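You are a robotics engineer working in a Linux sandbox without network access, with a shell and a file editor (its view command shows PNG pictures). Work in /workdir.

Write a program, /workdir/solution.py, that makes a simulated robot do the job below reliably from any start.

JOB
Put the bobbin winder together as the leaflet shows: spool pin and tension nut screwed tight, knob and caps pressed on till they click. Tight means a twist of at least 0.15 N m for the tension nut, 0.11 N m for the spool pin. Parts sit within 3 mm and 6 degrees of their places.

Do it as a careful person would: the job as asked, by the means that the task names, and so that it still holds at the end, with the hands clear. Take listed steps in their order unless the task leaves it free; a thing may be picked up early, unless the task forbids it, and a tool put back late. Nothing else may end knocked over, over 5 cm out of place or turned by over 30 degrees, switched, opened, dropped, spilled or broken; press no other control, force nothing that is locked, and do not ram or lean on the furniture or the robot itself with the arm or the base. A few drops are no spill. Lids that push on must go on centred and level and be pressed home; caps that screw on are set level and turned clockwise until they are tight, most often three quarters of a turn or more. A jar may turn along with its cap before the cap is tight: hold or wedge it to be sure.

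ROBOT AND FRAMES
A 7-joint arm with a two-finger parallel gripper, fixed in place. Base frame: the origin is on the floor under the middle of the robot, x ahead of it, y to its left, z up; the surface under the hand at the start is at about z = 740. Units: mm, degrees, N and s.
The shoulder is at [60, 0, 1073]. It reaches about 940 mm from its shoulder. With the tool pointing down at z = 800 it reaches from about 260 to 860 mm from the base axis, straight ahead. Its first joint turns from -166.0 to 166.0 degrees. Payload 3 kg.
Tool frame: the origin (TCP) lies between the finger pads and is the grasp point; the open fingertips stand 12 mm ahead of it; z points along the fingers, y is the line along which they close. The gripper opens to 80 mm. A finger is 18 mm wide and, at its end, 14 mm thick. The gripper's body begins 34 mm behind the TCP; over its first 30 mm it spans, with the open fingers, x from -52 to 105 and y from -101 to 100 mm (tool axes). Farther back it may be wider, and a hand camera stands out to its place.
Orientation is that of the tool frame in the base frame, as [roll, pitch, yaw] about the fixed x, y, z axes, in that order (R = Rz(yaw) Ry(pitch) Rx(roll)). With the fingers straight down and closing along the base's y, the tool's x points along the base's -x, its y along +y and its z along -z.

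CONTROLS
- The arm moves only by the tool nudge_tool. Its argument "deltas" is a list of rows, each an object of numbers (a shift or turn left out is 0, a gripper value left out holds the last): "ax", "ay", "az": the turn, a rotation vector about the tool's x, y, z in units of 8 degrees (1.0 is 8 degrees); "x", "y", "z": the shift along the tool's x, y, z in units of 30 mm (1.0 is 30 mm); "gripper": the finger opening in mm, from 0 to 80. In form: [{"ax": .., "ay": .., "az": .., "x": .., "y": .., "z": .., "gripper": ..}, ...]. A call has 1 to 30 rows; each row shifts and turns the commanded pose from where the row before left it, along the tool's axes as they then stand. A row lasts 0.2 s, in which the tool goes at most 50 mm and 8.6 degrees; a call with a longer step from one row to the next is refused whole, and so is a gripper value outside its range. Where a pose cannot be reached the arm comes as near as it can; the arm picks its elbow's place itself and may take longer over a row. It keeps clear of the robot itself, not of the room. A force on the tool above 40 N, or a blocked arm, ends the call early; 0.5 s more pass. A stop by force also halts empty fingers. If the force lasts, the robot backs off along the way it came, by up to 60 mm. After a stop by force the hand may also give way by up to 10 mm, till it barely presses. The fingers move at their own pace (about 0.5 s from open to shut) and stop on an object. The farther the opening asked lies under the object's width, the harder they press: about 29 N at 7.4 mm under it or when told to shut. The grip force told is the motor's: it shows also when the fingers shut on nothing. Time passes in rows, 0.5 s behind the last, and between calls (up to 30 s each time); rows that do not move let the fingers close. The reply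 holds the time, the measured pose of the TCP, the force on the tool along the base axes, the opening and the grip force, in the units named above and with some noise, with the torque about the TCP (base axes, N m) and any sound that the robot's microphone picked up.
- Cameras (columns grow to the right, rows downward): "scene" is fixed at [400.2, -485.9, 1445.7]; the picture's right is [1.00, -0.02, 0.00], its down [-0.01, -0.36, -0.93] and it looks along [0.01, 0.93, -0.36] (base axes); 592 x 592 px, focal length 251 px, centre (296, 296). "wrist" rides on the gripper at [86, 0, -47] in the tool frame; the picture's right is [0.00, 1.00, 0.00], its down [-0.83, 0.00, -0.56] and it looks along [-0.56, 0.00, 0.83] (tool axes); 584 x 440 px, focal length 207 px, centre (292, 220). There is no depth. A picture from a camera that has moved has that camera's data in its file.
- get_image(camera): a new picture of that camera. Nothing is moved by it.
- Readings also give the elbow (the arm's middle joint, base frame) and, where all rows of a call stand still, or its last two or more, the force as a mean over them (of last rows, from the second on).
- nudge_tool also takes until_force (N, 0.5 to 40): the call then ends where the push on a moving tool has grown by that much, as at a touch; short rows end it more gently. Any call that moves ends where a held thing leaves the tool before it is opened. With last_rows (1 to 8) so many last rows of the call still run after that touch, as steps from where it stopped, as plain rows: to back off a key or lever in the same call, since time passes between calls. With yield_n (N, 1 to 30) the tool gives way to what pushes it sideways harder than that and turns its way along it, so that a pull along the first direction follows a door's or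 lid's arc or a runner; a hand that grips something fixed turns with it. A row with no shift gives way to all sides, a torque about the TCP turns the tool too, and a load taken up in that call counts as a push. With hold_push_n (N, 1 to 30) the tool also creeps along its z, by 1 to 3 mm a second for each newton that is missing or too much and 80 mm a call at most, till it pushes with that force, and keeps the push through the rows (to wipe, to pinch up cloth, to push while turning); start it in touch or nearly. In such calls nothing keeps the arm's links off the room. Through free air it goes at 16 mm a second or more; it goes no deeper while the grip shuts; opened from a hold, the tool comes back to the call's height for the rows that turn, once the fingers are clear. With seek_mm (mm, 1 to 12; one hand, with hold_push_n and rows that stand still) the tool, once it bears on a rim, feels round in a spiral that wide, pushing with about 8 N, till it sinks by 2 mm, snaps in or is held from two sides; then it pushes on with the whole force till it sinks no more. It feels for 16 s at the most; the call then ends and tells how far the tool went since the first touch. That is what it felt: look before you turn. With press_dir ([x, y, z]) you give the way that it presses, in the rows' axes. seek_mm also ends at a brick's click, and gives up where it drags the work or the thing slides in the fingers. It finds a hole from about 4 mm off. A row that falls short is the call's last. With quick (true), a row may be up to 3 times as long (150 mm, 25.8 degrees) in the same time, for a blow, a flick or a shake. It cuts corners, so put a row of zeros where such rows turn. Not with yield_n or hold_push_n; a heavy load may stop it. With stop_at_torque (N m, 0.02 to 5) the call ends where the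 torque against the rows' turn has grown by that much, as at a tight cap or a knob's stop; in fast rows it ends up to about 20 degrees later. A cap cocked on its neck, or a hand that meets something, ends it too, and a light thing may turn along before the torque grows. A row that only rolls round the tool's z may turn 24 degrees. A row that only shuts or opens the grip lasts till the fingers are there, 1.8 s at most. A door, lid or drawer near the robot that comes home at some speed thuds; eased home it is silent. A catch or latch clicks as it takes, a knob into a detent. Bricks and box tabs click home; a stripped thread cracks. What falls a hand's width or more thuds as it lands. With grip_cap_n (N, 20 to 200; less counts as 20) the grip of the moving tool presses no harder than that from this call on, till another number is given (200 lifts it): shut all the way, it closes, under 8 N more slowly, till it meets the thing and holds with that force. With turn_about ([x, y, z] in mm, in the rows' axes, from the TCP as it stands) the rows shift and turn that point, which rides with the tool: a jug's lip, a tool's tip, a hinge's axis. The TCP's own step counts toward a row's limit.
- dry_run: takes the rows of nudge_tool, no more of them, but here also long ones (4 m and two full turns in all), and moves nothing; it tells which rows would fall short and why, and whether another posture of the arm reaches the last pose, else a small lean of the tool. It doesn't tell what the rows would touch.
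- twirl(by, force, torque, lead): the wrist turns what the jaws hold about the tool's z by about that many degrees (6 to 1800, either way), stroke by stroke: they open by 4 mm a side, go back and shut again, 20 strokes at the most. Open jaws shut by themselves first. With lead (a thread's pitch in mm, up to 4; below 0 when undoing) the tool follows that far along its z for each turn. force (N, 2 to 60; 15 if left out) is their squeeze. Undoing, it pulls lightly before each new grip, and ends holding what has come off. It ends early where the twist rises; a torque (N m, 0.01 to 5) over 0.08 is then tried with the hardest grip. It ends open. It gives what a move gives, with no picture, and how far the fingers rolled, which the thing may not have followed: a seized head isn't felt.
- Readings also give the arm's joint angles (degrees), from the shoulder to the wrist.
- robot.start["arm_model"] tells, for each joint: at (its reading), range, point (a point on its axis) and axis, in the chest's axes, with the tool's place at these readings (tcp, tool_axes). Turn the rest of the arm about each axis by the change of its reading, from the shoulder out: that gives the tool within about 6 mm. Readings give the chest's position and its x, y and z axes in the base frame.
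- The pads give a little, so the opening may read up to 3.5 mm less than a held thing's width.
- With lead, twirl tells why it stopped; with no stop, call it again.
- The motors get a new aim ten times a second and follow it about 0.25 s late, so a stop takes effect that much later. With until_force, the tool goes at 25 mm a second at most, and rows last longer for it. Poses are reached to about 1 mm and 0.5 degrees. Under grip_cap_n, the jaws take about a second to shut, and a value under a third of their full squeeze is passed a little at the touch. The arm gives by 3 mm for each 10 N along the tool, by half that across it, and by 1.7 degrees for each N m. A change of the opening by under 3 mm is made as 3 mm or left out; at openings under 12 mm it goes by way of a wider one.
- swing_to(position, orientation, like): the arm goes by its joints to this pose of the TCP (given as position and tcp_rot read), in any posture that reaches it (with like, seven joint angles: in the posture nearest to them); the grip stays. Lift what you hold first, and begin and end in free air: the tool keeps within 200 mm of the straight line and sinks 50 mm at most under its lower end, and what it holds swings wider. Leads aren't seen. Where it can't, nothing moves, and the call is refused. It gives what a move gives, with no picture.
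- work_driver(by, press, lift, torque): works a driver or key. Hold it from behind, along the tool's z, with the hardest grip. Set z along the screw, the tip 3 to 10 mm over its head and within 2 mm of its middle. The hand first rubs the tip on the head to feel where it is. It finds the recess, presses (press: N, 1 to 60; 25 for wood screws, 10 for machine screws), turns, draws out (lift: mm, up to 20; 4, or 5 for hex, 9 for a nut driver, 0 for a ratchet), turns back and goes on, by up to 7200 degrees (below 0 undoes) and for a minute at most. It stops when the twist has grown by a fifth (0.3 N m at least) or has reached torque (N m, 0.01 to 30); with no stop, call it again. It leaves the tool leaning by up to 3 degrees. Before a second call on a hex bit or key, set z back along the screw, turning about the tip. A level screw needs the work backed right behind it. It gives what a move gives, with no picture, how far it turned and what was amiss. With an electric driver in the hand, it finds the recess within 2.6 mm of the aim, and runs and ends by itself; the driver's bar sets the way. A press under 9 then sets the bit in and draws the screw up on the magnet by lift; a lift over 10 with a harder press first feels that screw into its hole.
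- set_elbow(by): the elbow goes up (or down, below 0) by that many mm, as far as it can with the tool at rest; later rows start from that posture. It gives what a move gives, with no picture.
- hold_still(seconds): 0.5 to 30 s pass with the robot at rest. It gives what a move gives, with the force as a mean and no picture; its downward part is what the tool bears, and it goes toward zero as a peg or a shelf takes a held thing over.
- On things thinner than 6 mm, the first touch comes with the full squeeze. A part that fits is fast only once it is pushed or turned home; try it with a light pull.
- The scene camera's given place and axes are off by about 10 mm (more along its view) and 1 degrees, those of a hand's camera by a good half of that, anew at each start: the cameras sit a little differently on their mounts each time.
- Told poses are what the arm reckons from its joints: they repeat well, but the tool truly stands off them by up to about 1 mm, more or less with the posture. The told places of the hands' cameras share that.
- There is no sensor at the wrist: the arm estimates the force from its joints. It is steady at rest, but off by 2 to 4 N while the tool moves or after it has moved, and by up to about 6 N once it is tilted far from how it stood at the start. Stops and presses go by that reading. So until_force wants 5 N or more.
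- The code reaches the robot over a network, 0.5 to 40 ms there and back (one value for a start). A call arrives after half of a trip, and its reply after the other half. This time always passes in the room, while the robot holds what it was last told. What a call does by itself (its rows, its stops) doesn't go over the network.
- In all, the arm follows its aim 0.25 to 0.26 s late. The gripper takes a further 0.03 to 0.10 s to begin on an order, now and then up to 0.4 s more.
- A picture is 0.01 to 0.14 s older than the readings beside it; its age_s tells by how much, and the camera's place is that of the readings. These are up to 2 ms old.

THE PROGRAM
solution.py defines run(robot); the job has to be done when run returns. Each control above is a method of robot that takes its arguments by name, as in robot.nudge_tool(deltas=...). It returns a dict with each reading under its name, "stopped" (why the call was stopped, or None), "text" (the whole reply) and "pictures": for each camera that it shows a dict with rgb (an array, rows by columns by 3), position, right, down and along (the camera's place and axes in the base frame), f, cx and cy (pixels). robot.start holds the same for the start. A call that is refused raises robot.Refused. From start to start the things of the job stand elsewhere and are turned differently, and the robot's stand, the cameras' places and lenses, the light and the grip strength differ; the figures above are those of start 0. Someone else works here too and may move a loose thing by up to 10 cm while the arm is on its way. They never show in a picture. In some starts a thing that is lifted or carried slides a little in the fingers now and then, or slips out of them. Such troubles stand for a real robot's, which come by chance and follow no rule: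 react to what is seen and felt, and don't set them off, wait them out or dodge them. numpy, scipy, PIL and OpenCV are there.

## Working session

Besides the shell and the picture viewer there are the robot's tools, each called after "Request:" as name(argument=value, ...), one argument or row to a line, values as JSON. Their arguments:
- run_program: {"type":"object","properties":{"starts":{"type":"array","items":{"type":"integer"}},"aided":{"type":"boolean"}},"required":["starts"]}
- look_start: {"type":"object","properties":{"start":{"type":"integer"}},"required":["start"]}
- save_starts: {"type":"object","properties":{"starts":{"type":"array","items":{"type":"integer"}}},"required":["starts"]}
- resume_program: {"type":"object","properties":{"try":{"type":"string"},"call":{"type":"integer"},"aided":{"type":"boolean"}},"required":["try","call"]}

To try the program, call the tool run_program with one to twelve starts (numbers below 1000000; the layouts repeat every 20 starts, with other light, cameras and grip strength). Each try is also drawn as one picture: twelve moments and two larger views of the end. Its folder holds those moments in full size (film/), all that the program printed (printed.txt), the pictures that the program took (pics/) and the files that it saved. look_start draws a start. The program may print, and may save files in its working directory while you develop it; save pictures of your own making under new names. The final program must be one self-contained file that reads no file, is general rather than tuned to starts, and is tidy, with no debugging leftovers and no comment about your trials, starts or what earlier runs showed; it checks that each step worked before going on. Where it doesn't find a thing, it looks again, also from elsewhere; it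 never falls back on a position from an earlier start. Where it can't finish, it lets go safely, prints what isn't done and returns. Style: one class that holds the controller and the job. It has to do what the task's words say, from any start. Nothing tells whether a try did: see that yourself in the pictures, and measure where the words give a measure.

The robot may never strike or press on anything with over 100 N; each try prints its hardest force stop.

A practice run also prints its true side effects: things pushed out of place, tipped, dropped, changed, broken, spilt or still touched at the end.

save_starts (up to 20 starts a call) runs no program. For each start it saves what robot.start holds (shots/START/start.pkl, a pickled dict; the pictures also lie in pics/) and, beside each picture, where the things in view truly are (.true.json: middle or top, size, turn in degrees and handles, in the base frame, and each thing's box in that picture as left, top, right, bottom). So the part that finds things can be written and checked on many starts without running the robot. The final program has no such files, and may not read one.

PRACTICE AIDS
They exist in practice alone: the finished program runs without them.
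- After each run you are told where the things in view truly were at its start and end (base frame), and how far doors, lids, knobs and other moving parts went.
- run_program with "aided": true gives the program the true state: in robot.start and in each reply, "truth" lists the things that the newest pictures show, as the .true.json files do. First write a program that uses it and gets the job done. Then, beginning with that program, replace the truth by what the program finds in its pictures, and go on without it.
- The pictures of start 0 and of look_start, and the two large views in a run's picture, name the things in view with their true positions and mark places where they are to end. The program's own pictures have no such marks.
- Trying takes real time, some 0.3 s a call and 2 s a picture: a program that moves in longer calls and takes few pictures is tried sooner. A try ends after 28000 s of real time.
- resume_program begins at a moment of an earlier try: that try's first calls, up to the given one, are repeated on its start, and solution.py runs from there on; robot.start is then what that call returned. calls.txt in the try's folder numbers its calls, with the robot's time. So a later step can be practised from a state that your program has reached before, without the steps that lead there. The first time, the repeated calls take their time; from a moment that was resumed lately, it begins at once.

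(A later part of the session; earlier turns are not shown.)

```bash
cd /workdir; ls; wc -l src/*; cat build.sh; cat src/g_find.py
```

```text
build.sh
dev
old
pics
runs
shots
solution.py
src
start0
tab.py
v
  122 src/a_geom.py
  145 src/b_model.py
  125 src/c_calib.py
  139 src/d_fit.py
   48 src/f_room.py
  300 src/g_find.py
  167 src/h_plan.py
  717 src/i_job.py
 1763 total
#!/bin/sh
cd /workdir
if [ "$1" = final ]; then cat src/*.py > solution.py; else cat src/*.py dev/debug.py $1 > solution.py; fi
python3 -c "import ast;ast.parse(open('solution.py').read())" && wc -l solution.py


# ---------------------------------------------------------------------------- finding parts

SEARCH_AREA = (np.arange(-354, 370, 2.0), np.arange(-176, 200, 2.0))
LOOK_ALIKES = ("spool cap", "spool pin", "bobbin", "tension disc")
LEAST_LIKENESS = 0.2


def thing(name, at, score=1.0):
    """A part in a certain pose, and how well the pictures show it there."""
    return SimpleNamespace(name=name, at=at, score=score)


def points_of(seen):
    return place(seen.at, SKINS[seen.name])


def middle_of(seen):
    return place(seen.at, UP * PARTS[seen.name].height / 2)


def wood_colour(views):
    """The board's colour as this camera shows it in this light (logarithms of red, green, blue)."""
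    points = grid(np.r_[-235:-125:6, 125:235:6], np.r_[-95:30:6], [0]).reshape(-1, 3)
    seen = [sample(view.rgb, pixels)[sample(view.clear, pixels, cv2.INTER_NEAREST) > 0]
            for view in views for pixels in [project(view, points)]]
    return np.median(np.log(np.concatenate(seen) + 4), 0)


def backed_by(view, plane, corners):
    """Mask of the pixels that have a rectangle of a plane behind them."""
    rows, columns = view.rgb.shape[:2]
    pixels, eye = grid(np.arange(rows), np.arange(columns))[..., ::-1], within(plane, view.eye)
    rays = np.dstack([(pixels - view.centre) / view.f, np.ones((rows, columns))]) @ view.axes.T @ plane.axes
    hits = eye[:2] - rays[..., :2] * eye[2] / np.minimum(rays[..., 2:], -1e-3)
    return ((hits > corners[0]) & (hits < corners[1])).all(-1)


def weight_of_pale(view, smooth):
    """How much a pale pixel tells: all on the mat, little before the leaflet, on the table as far as it stands out."""
    contrast = np.linalg.norm(np.log((smooth + 4) / (cv2.medianBlur(np.uint8(smooth), 61) + 4.0)), axis=-1)
    on_table = ramp(contrast, 0.06, 0.25) * ~backed_by(view, LEAFLET, LEAFLET_CORNERS)
    return np.float32(np.maximum(backed_by(view, pose(UP * TABLE), MAT), 0.12 + 0.88 * on_table))


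def describe(view, wood):
    """Adds to a view how well each pixel shows each colour, and the direction of its edges as a doubled angle."""
    smooth = cv2.GaussianBlur(view.rgb, (0, 0), 0.7)
    red, green, blue = np.moveaxis(np.log(smooth + 4) - wood, -1, 0).astype(np.float32)
    warm, yellow, light = red - green, green - blue, (red + green + blue) / 3
    grey = ramp(warm, -0.32, -0.23) * ramp(warm, 0.1, 0.02) * ramp(yellow, -0.06, -0.14)
    white = grey * ramp(light, -0.6, -0.1)
    black = ramp(warm, -0.34, -0.26) * ramp(warm, 0.2, 0.1) * ramp(yellow, -0.1, -0.18) * ramp(light, -0.3, -0.6)
    brass = ramp(warm, 0.5, 0.35) * ramp(yellow, 0.2, 0.45)
    orange = ramp(warm, 0.3, 0.5) * ramp(yellow, 0.2, 0.4)
    near_orange = cv2.dilate(cv2.blur(orange, (5, 5)), np.ones((101, 101)))
    telling = weight_of_pale(view, smooth)
    view.colours = {"grey": grey * telling, "white": white * telling, "black": black, "brass": brass,
                    "brass or black": np.maximum(brass, black), "red": ramp(warm, 0.2, 0.45) * ramp(yellow, 0.35, 0.15),
                    "orange with white": np.maximum(orange, 0.7 * white * near_orange * telling)}
    log = np.log(smooth + 20)
    dx, dy = cv2.Sobel(log, -1, 1, 0, scale=1 / 8), cv2.Sobel(log, -1, 0, 1, scale=1 / 8)
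    doubled = np.dstack([(dx * dx - dy * dy).sum(-1), (2 * dx * dy).sum(-1)])
    view.edges = doubled / ((dx * dx + dy * dy).sum(-1, keepdims=True) + 0.07 ** 2)
    view.open = view.clear.astype(np.float32)


def hide_known(view, known):
    """Closes a view to the search where it shows known things. The wheel's face stays open: parts may lie on it."""
    for seen in known:
        if seen.name == WHEEL.name:
            pixels = seen_outline(outline_of([WHEEL.part, CRANK_PIN]), seen.at, view, 1.5)[1]
            for pixel in np.round(pixels).astype(int).tolist():
                cv2.circle(view.open, pixel, 3, 0, -1)
        else:
            blot(view.open, view, points_of(seen))


def ground(points):
    """Height of the table, board, plate, rail or wheel under points."""
    height, x, y = np.full(points.shape[:-1], TABLE), points[..., 0], points[..., 1]
    for low, high in (BOARD_BOX, PLATE_BOX, RAIL_BOX):
        height[(x > low[0]) & (x < high[0]) & (y > low[1]) & (y < high[1])] = high[2]
    height[np.hypot(x - AXLE.at[0], y - AXLE.at[1]) < WHEEL.part.radius] = WHEEL_FACE
    return height


@cache
def appearance(name, count=48):
    """A part's outline about its middle for every 4 degrees between its axis and the line of sight:
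    points, directions, lengths; and points that fill it."""
    part = PARTS[name]
    middle, points, tangents, lengths = UP * part.height / 2, [], [], []
    for angle in np.arange(2, 180, 4):
        sight = turn((0, 1, 0), angle) @ UP
        outline, along = outline_of([part])(middle + sight * 180, 0.8)
        length = np.cumsum(np.linalg.norm(np.cross(unit(along), sight), axis=1))
        chosen = np.searchsorted(length, (np.arange(count) + 0.5) / count * length[-1])
        points.append(outline[chosen] - middle)
        tangents.append(along[chosen])
        lengths.append(length[-1])
    cloud = np.random.default_rng(0).uniform(-1, 1, (4000, 3)) * (part.radius, part.radius, part.height / 2)
    filling = cloud[inside(part, cloud + middle, -1)][:count // 2]
    return np.float32(points), np.float32(tangents), np.array(lengths) / np.median(lengths), np.float32(filling)


def likeness(name, middles, axes, views, reach=290):
    """How well the views show a part at each of many middles and axes (about 0 to 1)."""
    points, tangents, lengths, filling = appearance(name)
    edge, colour, weight = np.zeros((3, len(middles)))
    for view in views:
        distance = np.linalg.norm(view.eye - middles, axis=1)
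        i = np.flatnonzero((distance < reach) & (sample(view.clear, project(view, middles), cv2.INTER_NEAREST) > 0))
        if len(i) == 0:
            continue
        sight = (view.eye - middles[i]) / distance[i, None]
        slant = np.clip(np.degrees(np.arccos(np.clip((sight * axes[i]).sum(1), -1, 1))) // 4, 0, 44).astype(int)
        across = unit(np.cross(axes[i], sight + 1e-6))
        frames = np.float32(np.stack([np.cross(across, axes[i]), across, axes[i]], 1) @ view.axes)
        origins = np.float32((middles[i] - view.eye) @ view.axes)[:, None]
        at, along, within_part = points[slant] @ frames + origins, tangents[slant] @ frames, filling @ frames + origins
        rays = at[..., :2] / at[..., 2:]
        pixels = rays * np.float32(view.f) + np.float32(view.centre)
        dx, dy = np.moveaxis(along[..., :2] - rays * along[..., 2:], -1, 0)
        cosine, sine = np.moveaxis(sample(view.edges, pixels), -1, 0)
        aligned = (cosine * (dy * dy - dx * dx) - sine * 2 * dx * dy) / (dx * dx + dy * dy + 1e-9)
        shown = sample(view.open, pixels, cv2.INTER_NEAREST)
        filled = within_part[..., :2] / within_part[..., 2:] * np.float32(view.f) + np.float32(view.centre)
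        share = (shown.mean(1) + 0.1) * (150 / distance[i]) ** 2
        edge[i] += (((aligned - 0.25) * shown).mean(1) / (shown.mean(1) + 0.1) * lengths[slant] + 0.25) * share
        colour[i] += (sample(view.colours[PARTS[name].colour], filled) * sample(view.open, filled)).mean(1) * share
        weight[i] += share
    x, _, ahead = within(LEAFLET, middles).T
    possible = (ahead > 5) | (abs(x) > LEAFLET_CORNERS[1][0])
    return possible * np.maximum(edge, 0) * np.sqrt(colour / (weight + 0.05)) / (weight + 0.05)


def resting_axes(part):
    """Directions that a part's axis may have: standing, leaning on an edge, or fallen over."""
    spread = 48 if part.height > 60 else 20
    rings = [(tilt, 1 if tilt % 180 == 0 else spread) for tilt in part.rests] + [(17, 6), (33, 10)]
    rings += [(55, 12), (76, 16)] * bool(part.height < part.radius / 2)
    return np.array([turn(UP, 360 * k / count) @ turn((0, 1, 0), tilt) @ UP
                     for tilt, count in rings for k in range(count)])


def lowered(part, spots, axis):
    """Middles of a part with that axis, lowered onto the ground at spots."""
    rims = part.profile[part.profile[:, 0] > 2]
    rims = rims[cv2.convexHull(np.float32(rims), returnPoints=False).ravel()]
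    angles = np.radians(np.arange(0, 360, 45))
    frame = turn(UP, heading(axis)) @ turn((0, 1, 0), angle_between(UP, axis))
    hull = np.array([(r * np.cos(a), r * np.sin(a), h - part.height / 2) for r, h in rims for a in angles]) @ frame.T
    return np.c_[spots[:, :2], (ground(spots[:, None] * (1, 1, 0) + hull) - hull[:, 2]).max(1)]


def likely_spots(name, views, count):
    """The spots of the search area where the views best agree on a part's colour and on edges."""
    part, spots = PARTS[name], grid(*SEARCH_AREA, [0.0]).reshape(-1, 3)
    spots = spots[(spots[:, 1] < LEAFLET.origin[1]) | (abs(spots[:, 0]) > LEAFLET_CORNERS[1][0])]
    points = spots + UP * (ground(spots) + min(part.radius, part.height * 0.7))[:, None]
    total, weight = np.zeros((2, len(spots)))
    for view in views:
        pixels, blur = project(view, points), 0.5 * part.radius
        busy = cv2.GaussianBlur(np.linalg.norm(view.edges, axis=-1) * view.open, (0, 0), blur + 4)
        coloured = cv2.GaussianBlur(view.colours[part.colour] * view.open, (0, 0), blur)
        share = sample(view.clear, pixels, cv2.INTER_NEAREST) * (150 / np.linalg.norm(points - view.eye, axis=1)) ** 4
        total += sample(np.sqrt(coloured * np.minimum(busy, 0.15)), pixels) * share
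        weight += share
    return spots[np.argsort(-total / (weight + 0.01))[:count]]


def polish(name, middle, axis, views):
    """Climbs from a rough middle and axis to the best likeness nearby; returns the part as it is then seen."""
    dice, part = np.random.default_rng(0), PARTS[name]
    for spread in (2.0, 1.4, 1.0, 0.6):
        middles = middle + dice.normal(0, spread, (200, 3)) * (1, 1, 0.6)
        axes = unit(axis + dice.normal(0, spread / max(part.height / 2, part.radius), (200, 3)))
        middles[0], axes[0] = middle, axis
        scores = likeness(name, middles, axes, views)
        middle, axis = middles[scores.argmax()], axes[scores.argmax()]
    return thing(name, pose(middle - axis * part.height / 2, upright_to(axis)), scores.max())


def search_part(name, views, spots, count=1):
    """The count best sightings of a part at or about the spots, each in another place."""
    part, sightings = PARTS[name], []
    axes = resting_axes(part)
    middles = np.array([lowered(part, spots, axis) for axis in axes])
    scores = np.array([likeness(name, row, np.tile(axis, (len(spots), 1)), views) for row, axis in zip(middles, axes)])
    for _ in range(count):
        near = np.linalg.norm(spots - spots[scores.max(0).argmax()], axis=1) < max(part.radius + 4, part.height / 2)
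        guesses = [(middles[i, (scores[i] * near).argmax()], axes[i]) for i in np.argsort(-(scores * near).max(1))[:5]]
        sightings.append(max((polish(name, *guess, views) for guess in guesses), key=lambda seen: seen.score))
        scores[:, near] = 0
    return sightings


def clash(a, b):
    """Whether two sightings take up the same space."""
    return any(inside(PARTS[one.name], within(one.at, points_of(other)), 1.0).mean() > 0.1
               for one, other in ((a, b), (b, a)))


def is_among(seen, others):
    return any(other.name == seen.name and np.linalg.norm(middle_of(other) - middle_of(seen)) < 12 for other in others)


def find_parts(names, views, before, mistakes):
    """Those of the named parts that the views show. The look-alikes are each sought in several places, and the
    best set of sightings that do not clash is taken. What was seen before is favoured, known mistakes are left out."""
    choices = [[]]
    for name, part in [(name, part) for name, part in PARTS.items() if name in names]:
        for seen, view in product(choices[0], views):
            if name not in LOOK_ALIKES or seen.name not in LOOK_ALIKES:
                blot(view.open, view, points_of(seen))
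        spots = likely_spots(name, views, 1500 if part.colour in ("grey", "white") else 500)
        count = (6 if name in LOOK_ALIKES else 1) + sum(seen.name == name for seen in mistakes)
        sightings = [thing(name, seen.at, seen.score * (1.2 if is_among(seen, before) else 1))
                     for seen in search_part(name, views, spots, count) if not is_among(seen, mistakes)]
        for _ in range(names.count(name)):
            choices += [choice + [seen] for choice in choices for seen in sightings
                        if not any(clash(seen, other) for other in choice)]
            choices = sorted(choices, key=lambda choice: sum(LEAST_LIKENESS - seen.score for seen in choice))[:20]
    return choices[0]


def shrunk(view, wood):
    """A near view at the coarser scale that searching needs."""
    small = SimpleNamespace(eye=view.eye, axes=view.axes, f=view.f / 2, centre=(view.centre - 0.5) / 2,
                            rgb=cv2.resize(view.rgb, None, fx=0.5, fy=0.5, interpolation=cv2.INTER_AREA))
    small.clear = cv2.resize(view.clear, small.rgb.shape[1::-1], interpolation=cv2.INTER_NEAREST)
    describe(small, wood)
    return small


def refit(seen, views, slack=(2, 2, 2, 8, 8, 8)):
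    """A sighting after its outline has been fitted to near views."""
    part = PARTS[seen.name]
    reaches = (7, 4, 3, 2, 1.5, 1.25)
    return thing(seen.name, *fit_outline(outline_of([part]), seen.at, views, UP * part.height / 2, slack, reaches))


def tipped(seen, axes):
    """A sighting with other axes, turned about its middle."""
    return thing(seen.name, pose(middle_of(seen) - axes[:, 2] * PARTS[seen.name].height / 2, axes), seen.score)


def bore_shown(seen, views):
    """How much of the rim of a part's bore (0 to 1) the views show that face its bottom; None if none does."""
    spokes = np.array([turn(UP, angle)[:, 0] for angle in range(0, 360, 12)])
    rim = spokes * PARTS[seen.name].bore, np.cross(UP, spokes)
    facing = [view for view in views if unit(within(seen.at, view.eye))[2] < -0.35]
    if facing:
        return fit_outline(lambda *_: rim, seen.at, facing, vec(0, 0, 0), (0.7,) * 3 + (0.01,) * 3, (2.5, 1.5, 1.25))[1]


def by_its_bore(seen, views):
    """A sighting, turned over if a blind bore is at its other end; None if it lacks a bore that goes through."""
    over = tipped(seen, seen.at.axes @ DOWN)
    below, above = (0.21 if shown is None else shown for shown in (bore_shown(seen, views), bore_shown(over, views)))
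    if PARTS[seen.name].reversible:
        return seen if min(below, above) > 0.2 else None
    return over if above > below else seen


def measure_part(seen, views, others, wood):
    """A part's exact pose from near views of the place where it was last seen, or None if it is not there."""
    part, coarse = PARTS[seen.name], [shrunk(view, wood) for view in views]
    for view in coarse:
        hide_known(view, others)

    def merit(fit):
        look = likeness(fit.name, middle_of(fit)[None], fit.at.axes[None, :, 2], coarse)[0]
        return fit.score * ramp(look, 0.1, 0.25)

    spots = middle_of(seen) + grid(*[np.arange(-20, 21, 2.0)] * 2, [0]).reshape(-1, 3)
    guesses = [seen, *search_part(seen.name, coarse, spots)]
    best = max((refit(guess, views) for guess in guesses), key=merit)
    for spread in np.degrees(vec(3, 1) / max(part.height / 2, part.radius)):
        leans = [turn(turn(UP, way)[:, 0], spread) for way in range(0, 360, 60)]
        best = max(best, *[refit(tipped(best, best.at.axes @ lean), views) for lean in leans], key=merit)
    resting = []
    for guess, rest in product((best, *guesses), part.rests):
        at = laid_on_ground(part, middle_of(guess), heading(guess.at.axes[:, 2]), rest)
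        resting.append(refit(thing(seen.name, at), views, (3, 3, 0.3, 0.01, 0.01, 8)))
    resting = max(resting, key=merit)
    if merit(best) > 0.2:
        enough = 0.55 if abs(tilt_of(best.at) - tilt_of(resting.at)) < 6 else 0.92
        best = resting if merit(resting) > enough * merit(best) else best
        return by_its_bore(best, views) if part.bore else best


def find_crank(wheel, handle, views, spins):
    """The wheel's pose, turned about its axis by about one of the spins so that its handle fits the views."""
    outline, slack = outline_of([shape(*handle.profile, at=CRANK_PIN.at)]), (0.7, 0.3, 0.3, 0.01, 0.01, 8)
    guesses = [pose(wheel.origin, wheel.axes @ turn(UP, spin)) for spin in spins]
    fits = [fit_outline(outline, at, views, vec(0, 0, 0), slack, (6, 4, 2, 1.25), 0.6, at.axes) for at in guesses]
    return max(fits, key=lambda fit: fit[1])
```

```bash
cd /workdir; cat src/i_job.py
```

```text
# ---------------------------------------------------------------------------- the controller and the job

ATTEMPTS = 8
ARM_GIVE = 0.3  # mm per N along the tool
WRIST_MIDDLE = -45.0
WRIST_TO_TCP = 210.0
FOREARM_LEAN = 32.0
FOREARM_LEAN_BY_WRIST = vec(0.102, 0.115, -62.5)  # per mm from the base, per mm of height, and an offset
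STILL = {"x": 0.0}
CALIBRATION_POSES = (((0, 110, 200), 90, 22), ((-90, 110, 185), 40, 10), ((-50, 125, 215), 0, 0),
                     ((0, 100, 235), 90, -20), ((50, 125, 215), 180, 0), ((90, 110, 185), 140, 10),
                     ((0, 110, 160), 90, 0), ((60, -10, 150), 90, 0), ((-60, -10, 150), 90, 0))
SURVEY_SPOTS = ((-120, 45), (-240, 45), (-240, -85), (-120, -85), (0, -85), (120, -85), (240, -85), (240, 45),
                (120, 45), (0, 45))


class WinderAssembly:
    """Finds the kit and its parts, and fits them one by one. A RuntimeError is a mishap worth another attempt."""

    def __init__(self, robot):
        self.robot = robot
        self.kit = pose((0, 0, 0))  # the kit frame in the robot's frame; all other poses are in the kit frame
        self.plate = pose((0, 0, 0))
        self.crank = 0.0  # the wheel's turn on the plate
        self.loose, self.fitted = [], []  # sightings of parts; steps whose parts are on their posts
        self.mistakes = []  # sightings that a closer look has shown to be false
        self.held = self.taken_from = self.wood = None
        self.least_width = 0.0  # under this opening, the held part is gone
        self.clarity = 1.0  # the support that a true fit of the plate has with this camera
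        self.clicked = False
        self.note(robot.start)
        view = make_view(robot.start["pictures"]["wrist"], self.kit)
        self.mount = np.r_[(view.eye - self.tool.origin) @ view.axes, 0, 0, 0]

    # ---- moving

    def note(self, reply):
        self.reply, self.width = reply, reply["width"]
        axes = Rotation.from_euler("xyz", reply["tcp_rot"], degrees=True).as_matrix()
        self.tool = relative(self.kit, pose(reply["position"], axes))
        for sound in str(reply.get("heard")).split(", "):
            self.clicked = sound in ("snap", "click") or self.clicked and sound != "pop"
        return reply["stopped"]

    def rows(self, way, pace, turn_pace=8.0):
        """Rows for nudge_tool that lead through the poses in straight lines."""
        rows, last = [], self.tool
        for goal in way:
            start, leg = last, relative(last, goal)
            count = int(max(np.linalg.norm(leg.origin) / pace, np.linalg.norm(spin_of(leg.axes)) / turn_pace)) + 1
            for share in np.arange(1, count + 1) / count:
                at = toward(start, goal, share)
                row, last = relative(last, at), at
                rows.append(dict(zip(("x", "y", "z", "ax", "ay", "az"),
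                                     np.r_[row.origin / 30, spin_of(row.axes) / 8].tolist())))
        return rows

    def nudge(self, rows, **options):
        """Runs rows, and tells why they were stopped if they were."""
        for first in range(0, len(rows), 30):
            stopped = self.note(self.robot.nudge_tool(deltas=rows[first:first + 30], **options))
            if self.held and self.width < self.least_width:
                raise RuntimeError(f"the {self.held.name} has slipped in the fingers")
            if stopped:
                return stopped

    def glide(self, *way, pace=40):
        """Moves through free air."""
        stopped = self.nudge(self.rows(way, pace) + [STILL] * 2)
        error = relative(self.tool, way[-1])
        if stopped or np.linalg.norm(error.origin) > 10 or np.linalg.norm(spin_of(error.axes)) > 5:
            raise RuntimeError(f"the arm fell short of its aim ({stopped or 'out of reach'})")

    def feel(self, goal, force=7, pace=1.0):
        """Moves to a pose unless something is in the way, and tells whether it got there."""
        for _ in range(5):
            before = self.tool.origin
            if not self.nudge(self.rows([goal], pace), until_force=force):
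                return True
            if np.linalg.norm(self.tool.origin - before) < 0.7:
                break
        return False

    def settle(self, goal):
        """Takes out what is left of the error at a pose."""
        for _ in range(4):
            error = relative(self.tool, goal)
            if abs(error.origin).max() < 0.45 and abs(spin_of(error.axes)).max() < 0.4:
                return
            self.glide(compose(self.tool, pose(error.origin * 0.7, error.axes)))

    def grip(self, width):
        if abs(self.width - width) > 1.5:
            self.note(self.robot.nudge_tool(deltas=[{"gripper": float(width)}, STILL]))

    def bearing(self, tool):
        """The direction in which a tool pose lies from the robot."""
        return heading(tool.origin - inverse(self.kit).origin)

    def wrist_cost(self, tool):
        """Grows steeply toward the ends of the last joint's turn, both at a pose and with the hand swung down,
        and as the wrist bends back toward its stop."""
        forearm = hand_axes(self.bearing(tool), FOREARM_LEAN)[:, 2] @ tool.axes
        turns = vec(heading(forearm * (-1, 1, 1)), self.bearing(tool) - yaw_of(tool))
        off_middle = abs(wrap(turns - WRIST_MIDDLE)).max()
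        wrist = tool.origin - WRIST_TO_TCP * tool.axes[:, 2]
        outward = (wrist - inverse(self.kit).origin) * (1, 1, 0)
        forearm_lean = FOREARM_LEAN_BY_WRIST @ (np.linalg.norm(outward), wrist[2], 1)
        bent_back = 90 - angle_between(tool.axes[:, 2], unit(outward)) - forearm_lean
        return 0.1 * (off_middle / 150) ** 2 + (max(off_middle - 135, 0) / 20) ** 2 + (max(bent_back - 13, 0) / 7) ** 2

    def crossing(self, goal, height, count=12):
        """Poses from over the tool to over goal, no lower than height, turning the way that the wrist allows."""
        ends = []
        for tool, about in ((self.tool, -self.reply["joint angles"][6]), (goal, -WRIST_MIDDLE)):
            about += self.bearing(tool)
            swing = spin_of(upright_to(-tool.axes[:, 2]))
            ends.append(np.r_[tool.origin[:2], max(tool.origin[2], height), about + wrap(yaw_of(tool) - about), swing])
        return [pose(p[:3], spun(p[4:]) @ hand_axes(p[3])) for p in np.linspace(*ends, count)]

    def free_crossing(self, goal):
        """The lowest crossing that keeps the hand, and what it holds, clear of everything."""
        boxes, things = self.boxes(), self.obstacles()
        for height in range(60, 260, 15):
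            way = self.crossing(goal, height, 24)
            if all(hand_room(tool, boxes, things).min() > 12 for tool in way):
                break
        return way

    def unwind(self):
        """Swings the arm back into its usual posture, high over the work."""
        self.nudge(self.rows([raised(self.tool, 250 - self.tool.origin[2])], 20))
        goal = compose(self.kit, pose((0, -30, 330), hand_axes(90)))
        self.note(self.robot.swing_to(position=goal.origin.tolist(),
                                      orientation=Rotation.from_matrix(goal.axes).as_euler("xyz", True).tolist(),
                                      like=[heading(goal.origin), 0, 0, 120, 0, 55, 0]))

    def travel(self, goal):
        """Goes to a pose. A wrist that has turned over gets stuck on the way, and is unwound first."""
        try:
            self.cross_to(goal)
        except RuntimeError:
            if self.reply["stopped"] or abs(self.reply["joint angles"][4]) < 90:
                raise
            self.unwind()
            self.cross_to(goal)

    def cross_to(self, goal):
        """Goes up, across and down to a pose. The elbow drifts as the hand turns, and is raised again on the way."""
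        way = self.free_crossing(goal)
        for leg in (way[:1], way[2::3], [goal]):
            move = relative(self.tool, leg[-1])
            if np.linalg.norm(move.origin) + np.linalg.norm(spin_of(move.axes)) > 1.5:
                self.glide(*leg, pace=30 if self.held else 45)
            _, shoulder, upper_arm = self.reply["joint angles"][:3]
            if leg[-1] is way[-1] and abs(upper_arm) > 25 and shoulder > 15:
                self.note(self.robot.set_elbow(by=200))

    def first_in_reach(self, options, limit=np.inf):
        """Of (cost, tool poses, ...) options under a limit, the cheapest whose poses the arm reaches from above."""
        refused = []
        for option in sorted((option for option in options if option[0] < limit), key=lambda option: option[0]):
            turns = np.array([tool.axes for tool in option[1]])
            if all(abs(turns - other).max() > 0.12 for other in refused):
                ways = [self.crossing(tool, 130, 6) + [tool] for tool in option[1]]
                if not any("would fall short" in self.robot.dry_run(deltas=self.rows(way, 400, 90)) for way in ways):
                    return option
                refused.append(turns)

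    def best_of(self, options):
        option = self.first_in_reach(options)
        if not option:
            raise RuntimeError("there is no room for the hand")
        return option[1:]

    # ---- what stands where

    def unfitted(self):
        return [step for step in STEPS if step not in self.fitted]

    def seat_of(self, step):
        """The pose on the plate in which a step's part ends."""
        wheel = pose(AXLE.at, turn(UP, self.crank))
        foot = place(wheel, CRANK_PIN.at * (1, 1, 0)) if step.post is CRANK_PIN else step.post.at
        return pose(foot + UP * step.seat, wheel.axes)

    def over_seat(self, step, height):
        """The pose of a step's part on its post, with its bottom at a height over the plate."""
        return raised(compose(self.plate, self.seat_of(step)), height - step.seat)

    def solids(self):
        """The posts and the fitted parts, as they stand on the plate."""
        stack = [(step.part, self.seat_of(step).origin) for step in self.fitted]
        stack += [(CRANK_PIN, place(self.seat_of(WHEEL), CRANK_PIN.at))] * (WHEEL in self.fitted)
        return [*POSTS, *(shape(*solid.profile, at=at) for solid, at in stack)]

    def fitted_parts(self):
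        return [thing(step.name, self.over_seat(step, step.seat)) for step in self.fitted]

    def obstacles(self, but=None):
        """Points on the posts and on the parts that are not in the hand."""
        parts = self.fitted_parts() + [seen for seen in self.loose if seen is not but]
        return np.concatenate([place(self.plate, POST_SKINS), *map(points_of, parts)])

    def boxes(self):
        """The hand as it is now, with what it holds."""
        if not self.held:
            return hand_boxes(self.width)
        points = points_of(self.held)
        return np.r_[hand_boxes(self.width), [[points.min(0), points.max(0)]]]

    # ---- looking

    def look(self):
        picture = self.robot.get_image(camera="wrist")["pictures"]["wrist"]
        view = make_view(picture, self.kit, self.tool, self.width)
        apply_mount(view, self.mount)
        view.clear = clear_of_hand(view, 2)
        if self.held:
            blot(view.clear, view, place(self.tool, points_of(self.held)))
        return view

    def look_at(self, point, yaw, sideways):
        """A near view of a point from as low as there is room, with the camera so far to the side of it."""
        boxes, things, options = self.boxes(), self.obstacles(), []
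        for swing in (0, 30, -30, 60, -60, 120, -120):
            axes = hand_axes(yaw + swing)
            for height in range(35, 160, 10):
                tool = pose(point + UP * height + axes[:, 0] * (sideways - CAMERA[0]), axes)
                if hand_room(tool, boxes, things).min() > 14:
                    options.append((height / 100 + abs(swing) / 200 + self.wrist_cost(tool), [tool]))
                    break
        self.travel(self.best_of(options)[0][0])
        return self.look()

    def adopt_frame(self, kit):
        self.kit = kit
        self.note(self.reply)

    def find_kit(self):
        """Finds the plate roughly: in the first pictures, or else by looking about from above."""
        robot_frame = pose((0, 0, 0))
        views = [make_view(picture, robot_frame) for picture in self.robot.start["pictures"].values()]
        score, kit = max(map(match_plate, views), key=lambda match: match[0])
        self.glide(raised(self.tool, max(BOARD_Z + 350 - self.tool.origin[2], 1)))
        lookouts = [pose(turn(UP, way) @ (500, 0, BOARD_Z), turn(UP, way - 90)) for way in (50, 15, 85, -20, -55)]
        for guess in [kit, *lookouts] if score > 0.25 else lookouts:
            self.adopt_frame(guess)
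            self.glide(*self.crossing(pose((0, 0, 350), hand_axes(90)), 0))
            score, kit = match_plate(make_view(self.robot.get_image(camera="wrist")["pictures"]["wrist"], robot_frame))
            if score > 0.5:
                return self.adopt_frame(kit)
        raise RuntimeError("the winder's base plate is nowhere to be seen")

    def calibrate(self):
        """Learns the wrist camera's mount from views of the leaflet, and then the exact kit frame."""
        views = []
        for lift in (0, 25, 50):
            for at, yaw, lean in CALIBRATION_POSES:
                self.glide(pose(at + UP * lift, hand_axes(yaw, lean)))
                views.append(self.look())
            self.mount, error = calibrate_mount(views, self.mount)
            plate, support = fit_plate(POSTS, self.plate, views)
            if error < 0.2 and support > 0.35:
                self.wood, self.clarity = wood_colour(views), support
                return self.adopt_frame(compose(self.kit, pose(plate.origin, turn(UP, heading(plate.axes[:, 0])))))
        raise RuntimeError("the views of the leaflet and the plate do not agree")

    def find_plate_again(self):
        """The board slides more easily than the plate does on it: moves the kit frame along with the plate."""
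        views = []
        for spot in ((-30, -40, 150), (-30, 45, 150)):
            self.travel(pose(spot, hand_axes(90)))
            views.append(self.look())
        self.follow_plate(views, reach=35)
        twist = heading(self.plate.axes[:, 0])
        move = pose(self.plate.origin * (1, 1, 0), turn(UP, twist - np.clip(twist, -1.5, 1.5)))
        self.plate = relative(move, self.plate)
        self.adopt_frame(compose(self.kit, move))

    def survey(self, attempt=0):
        """Finds the loose parts, from other places at each further attempt."""
        yaw, shift = ((90, (0, 0)), (60, (-25, 20)), (120, (25, -15)), (150, (-30, 10)))[attempt % 4]
        views = []
        for spot in SURVEY_SPOTS:
            self.travel(pose((*np.add(spot, shift), 150), hand_axes(yaw)))
            views.append(self.look())
            describe(views[-1], self.wood)
            hide_known(views[-1], self.fitted_parts())
            for post in POSTS:
                blot(views[-1].open, views[-1], place(self.plate, skin(post)))
        self.loose = find_parts([step.name for step in self.unfitted()], views, self.loose, self.mistakes[-3:])
< truncated lines 295-405 >
...(), []
        self.grip(80)
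        for swing, sideways in ((None, 15), (0, 86), (80, 86)):
            top = np.r_[middle_of(seen)[:2], points_of(seen)[:, 2].max()]
            views.append(self.look_at(top, 90 if swing is None else yaw_of(self.tool) + swing, sideways))
            if len(views) > 1:
                exact = measure_part(seen, views, others, self.wood)
                if not exact:
                    self.mistakes.append(seen)
                    raise RuntimeError(f"the {seen.name} is not where it was")
                seen.at = exact.at
                if refit(seen, views[-1:], (0.1,) * 6).score < exact.score / 2:
                    del views[0]  # the part may have moved between the pictures
                elif tilt_of(seen.at) < 0.5:
                    break
        if PARTS[seen.name].extras:
            seen.at = find_crank(seen.at, CRANK_PIN, views, range(0, 360, 8))[0]

    def take(self, seen, way, at, width):
        """Grips a part, which then has the pose at, with the tool at the way's first pose, and lifts it."""
        part, tool = PARTS[seen.name], way[0]
        by_touch = part.band[1] < 3
        near = withdrawn(tool, max(points_of(seen)[:, 2].max() + 18 - tool.origin[2], 15))
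        self.grip(width)
        self.travel(near)
        self.settle(near)
        self.feel(withdrawn(tool, 4), pace=2.5)
        self.feel(raised(tool, -2.5 if by_touch else 0), 6, 0.5)
        if self.tool.origin[2] > tool.origin[2] + 2.5:
            raise RuntimeError(f"something is in the way of the {seen.name}")
        self.grip(0)
        self.least_width = part.girth * 0.8 - 1
        if not self.least_width < self.width < width - 3:
            self.mistakes += [seen] * bool(seen.score < 0.45)
            raise RuntimeError(f"the fingers have missed the {seen.name}")
        error = relative(self.tool, tool)
        error = pose(error.origin * (1, 0, not by_touch), spun(spin_of(error.axes) * (0, 1, 0)))
        self.loose = [other for other in self.loose if other is not seen]
        self.held, self.taken_from = thing(seen.name, compose(error, relative(tool, at))), self.tool
        self.glide(withdrawn(self.tool, 20), pace=10)

    def set_down(self, tool):
        """Lowers the held part till it touches, with the tool at about that pose, and lets go of it."""
        self.travel(withdrawn(tool, 25))
        self.feel(withdrawn(tool, 4), pace=2.5)
        self.feel(raised(tool, -1.5), 6, 0.5)
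        self.loose.append(thing(self.held.name, compose(self.tool, self.held.at)))
        self.let_go()

    def make_room(self, seen):
        """Moves the neighbour that is in a part's way, or else the fallen part itself; tells whether it could."""
        def cost_without(other):
            return min((option[0] for option in self.grasps(seen, holds_for_moving, other)), default=np.inf)

        near = [other for other in self.loose if other is not seen and 10 < PARTS[other.name].height
                and np.linalg.norm(middle_of(other) - middle_of(seen)) < 130]
        bar = cost_without(None) - 1
        for other in [other for other in near if cost_without(other) < bar] + [seen] * bool(tilt_of(seen.at) > 25):
            if other is not seen:
                self.measure(other)
            option = self.first_in_reach(self.ways_to_better_spot(other))
            if option:
                self.take(other, *option[1:])
                self.set_down(option[1][1])
                return True
        return False

    def drag(self, seen):
        """Slides a part out into the open under the shut fingertips, where they find no room to take it."""
        part, things, options = PARTS[seen.name], self.obstacles(but=seen), []
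        starts = sorted(((cost + self.cost_of(tool, 0, things), tool) for cost, tool in fingertips_on(seen)),
                        key=lambda start: start[0])
        for later, shift in slides(seen, things)[:24]:
            at = laid_on_ground(part, middle_of(seen) + shift, heading(seen.at.axes[:, 2]), rest_of(seen))
            later += min([5] + [grasp[0] for grasp in self.grasps(thing(seen.name, at), holds_for_moving, seen)])
            for cost, tool in starts[:12]:
                way = [shifted(tool, shift * share) for share in np.linspace(0, 1, 7)]
                options.append((later + max(cost, *(self.cost_of(at, 0, things) for at in way[1:])), way[::6], shift))
        (tool, _), shift = self.best_of(options)
        self.grip(0)
        self.travel(raised(tool, 20))
        self.feel(raised(tool, -4), 6)
        pressing = raised(self.tool, -8 * ARM_GIVE)
        self.nudge(self.rows([pressing, shifted(pressing, shift)], 3.6))
        self.nudge(self.rows([raised(self.tool, 35)], 15))
        seen.at = shifted(seen.at, shift)

    def fetch(self, step):
        """Takes up the step's part in a way that suits its post, after making room for that if need be."""
        for bearable in (3, 3.5, 4, 5, 6, np.inf):
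            sightings = [seen for seen in self.loose if seen.name == step.name]
            if not sightings:
                raise RuntimeError(f"the {step.name} is not to be seen")
            seen = max(sightings, key=lambda seen: seen.score)
            self.measure(seen)
            ways = self.with_seating(seen, self.grasps(seen, holds_for_post))
            option = self.first_in_reach(ways, bearable)
            if option or not self.make_room(seen):
                option = option or self.first_in_reach(ways, max(bearable, 6))
                if option:
                    return self.take(seen, *option[1:])
                self.drag(seen)
        raise RuntimeError("there is no room for the hand")

    def let_go(self):
        """Opens the fingers a little and draws them up and off."""
        self.held = None
        self.grip(min(self.width + 11, 80))
        self.nudge(self.rows([withdrawn(self.tool, 35)], 15))

    def insert(self, step):
        """Slides the held part down its post and lets go of it."""
        tool = self.best_of(self.seatings(step, self.held.at, self.obstacles()))[0][0]
        upright = compose(tool, self.held.at).axes

        def carrying(height):
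            return compose(pose(self.over_seat(step, height).origin, upright), inverse(self.held.at))

        def height():
            return place(self.tool, self.held.at.origin)[2] - self.over_seat(step, 0).origin[2]

        views = [self.look_at(self.over_seat(step, step.entry).origin, yaw_of(tool), 15)]
        self.travel(carrying(step.entry + 16))
        views.append(self.look())
        self.follow_plate(views)
        self.follow_held(views[-1])
        self.fitted.append(step)
        entered = step.entry - min((step.entry - step.rest) / 2, 5)
        if self.feel(carrying(step.entry + 3), pace=2):
            self.settle(carrying(step.entry + 3))
            self.feel(carrying(step.rest - 1.5))
        if height() > entered:
            self.nudge([STILL] * 5, hold_push_n=8, seek_mm=4, press_dir=(-self.tool.axes[2]).tolist())
            self.feel(raised(self.tool, min(step.rest - 1.5 - height(), -1)))
        if height() > entered:
            self.fitted.remove(step)
            raise RuntimeError(f"the {step.name} does not go on its post")
        self.let_go()

    def put_on(self, step):
        """Gets a part onto its post and sees that it is there."""
        if step not in self.fitted:
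            self.fetch(step)
            self.insert(step)
        if self.gap_under(step) is None:
            self.fitted.remove(step)
            raise RuntimeError(f"the {step.name} is not on its post")

    def free_hand(self):
        """Puts back what is still in the fingers, and opens them."""
        if self.held and self.width > 2:
            self.least_width = 2
            self.set_down(self.taken_from)
        else:
            self.let_go()
        self.grip(80)

    def inspect(self, last):
        """Sees which parts, up to the last step's, are on their posts: one that falls may well land there,
        and one that nothing holds down may be knocked off."""
        covered = []
        for step in STEPS[STEPS.index(last)::-1]:
            is_fast = step.finish and step in self.fitted and step is not last
            if not is_fast and not any(post is step.post for post in covered):
                on_post = self.gap_under(step) is not None
                self.fitted = [other for other in self.fitted if other is not step] + [step] * on_post
            covered += [step.post] * (step in self.fitted)

    def take_stock(self, step, attempt):
        """Finds everything again after a mishap."""
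        self.find_plate_again()
        self.inspect(step)
        self.survey(attempt)

    # ---- making a part fast

    def go_over(self, point, width, lean=0.0, sweep=(0,), yaws=range(0, 360, 10)):
        """Brings the TCP down to a point on the assembly, with room to turn through the sweep; gives its poses."""
        things, options = self.obstacles(), []
        for yaw in yaws:
            way = [pose(point, hand_axes(yaw + swing, lean)) for swing in sweep]
            cost = max(self.cost_of(tool, width, things) for tool in way)
            options.append((cost + abs(wrap(yaw - yaw_of(self.tool))) / 2000, way))
        way = self.best_of(options)[0]
        self.grip(width)
        self.travel(raised(way[0], 30))
        self.settle(raised(way[0], 30))
        if not self.feel(way[0], pace=2.5):
            raise RuntimeError("something is in the way of the fingers")
        self.settle(way[0])
        return way

    def align(self):
        """The wheel turns freely: brings its crank back in line with the plate by shutting the fingers on it there."""
        if abs(self.crank) > 2.5:
            height = KNOB.part.grip if KNOB in self.fitted else FINGERTIP + 3
            self.go_over(place(self.plate, AXLE.at + CRANK_PIN.at + UP * (WHEEL.seat + height)), 56,
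                         yaws=(0, 180, 15, -15, 165, 195))
            self.grip(0)
            self.let_go()
            self.crank = 0.0
            if self.gap_under(WHEEL) is None or abs(self.crank) > 4:
                raise RuntimeError("the crank does not point along the plate")

    def press(self, step):
        """Presses a part with the shut fingertips, each time harder and for a moment, till it clicks and is down."""
        home = place(self.over_seat(step, step.seat), UP * (step.part.height + FINGERTIP))
        tool = self.go_over(home + UP * (step.rest - step.seat + 4), 0)[0]
        for force in (28, 34, 38, 44):
            self.nudge(self.rows([raised(tool, -4 - force * ARM_GIVE)], 1.5) + [STILL] * 4)
            gap = self.tool.origin[2] - home[2]
            self.glide(tool, pace=5)
            if self.clicked and gap < 1.2:
                break
        self.glide(raised(self.tool, 25), pace=15)
        if gap > (2.6 if self.clicked else 0.5):
            raise RuntimeError(f"the {step.name} has not clicked home")

    def run_down(self, step, force, torque):
        """Twirls a part down its thread till it stops with about that twist."""
        gap = self.gap_under(step)
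        start = self.over_seat(step, step.rest if gap is None else step.seat + gap)
        self.go_over(place(start, UP * step.part.grip), step.part.girth + 12)
        for _ in range(7):
            stopped = self.note(self.robot.twirl(by=900, force=force, torque=torque, lead=1.0))
            if stopped:
                break
        self.glide(raised(self.tool, 45), pace=15)
        gap = self.gap_under(step)
        if not stopped or gap is None or gap > 1.5:
            raise RuntimeError(f"the {step.name} is not screwed down")
        return stopped

    def screw_by_rim(self, step):
        if "torque asked for" not in self.run_down(step, 20, 0.25):
            raise RuntimeError(f"the fingers slip on the {step.name}")

    def screw_by_shaft(self, step):
        """The thin shaft slips in the pads before it is tight, so the last of the turn is given at the knurl."""
        self.run_down(step, 25, 0.07)
        way = self.go_over(place(self.over_seat(step, step.seat), UP * 16.5), 36, -47, (0, -14, -28))
        self.grip(0)
        stopped = self.nudge(self.rows(way[2:], 5, 1.5), stop_at_torque=0.15)
        if wrap(yaw_of(self.tool) - yaw_of(way[1])) > 1:  # the torque is told only roughly: half the turn is the least
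            self.nudge(self.rows(way[1:2], 5, 1.5))
        self.let_go()
        if not stopped:
            raise RuntimeError(f"the {step.name} has not come tight")

    # ---- the job

    def catch_up(self, step):
        """Puts back any part that has come off and is due before a step's."""
        for due in STEPS[:STEPS.index(step)]:
            if due not in self.fitted:
                self.carry_out(due)

    def carry_out(self, step):
        finishes = {"press": self.press, "screw by the rim": self.screw_by_rim,
                    "screw by the shaft": self.screw_by_shaft}
        self.catch_up(step)
        self.put_on(step)
        if step.finish:
            finishes[step.finish](step)

    def check_over(self, last):
        """The last look: every part is still on its post, and the crank points along the plate."""
        self.catch_up(last)
        self.inspect(last)
        if self.unfitted():
            raise RuntimeError(f"the {self.unfitted()[0].name} has come off")
        self.gap_under(KNOB)
        self.align()

    def persist(self, action, step):
        """Tries an action till it works, freeing the hand and taking stock after each mishap."""
        self.clicked, self.mistakes = False, []
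        for attempt in range(ATTEMPTS):
            try:
                if attempt:
                    self.free_hand()
                    self.take_stock(step, attempt)
                return action(step)
            except (RuntimeError, self.robot.Refused) as mishap:
                print(f"{step.name}: {mishap}")
        raise RuntimeError(f"no way was found to fit the {step.name}")

    def retire(self):
        """Takes the hand clear of the work, empty."""
        try:
            self.free_hand()
            self.travel(pose((0, -60, 220), hand_axes(90)))
        except (RuntimeError, self.robot.Refused):
            self.let_go()

    def assemble(self):
        to_do = list(STEPS)
        try:
            self.find_kit()
            self.calibrate()
            self.survey()
            while to_do:
                self.persist(self.carry_out, to_do[0])
                self.persist(lambda _: self.align(), to_do.pop(0))
            self.persist(self.check_over, STEPS[-1])
            print("The bobbin winder is assembled.")
        except (RuntimeError, self.robot.Refused) as failure:
            print(f"Stopped: {failure}. Not done: {', '.join(step.name for step in to_do) or 'the last check'}.")
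        self.retire()


def run(robot):
    WinderAssembly(robot).assemble()
```

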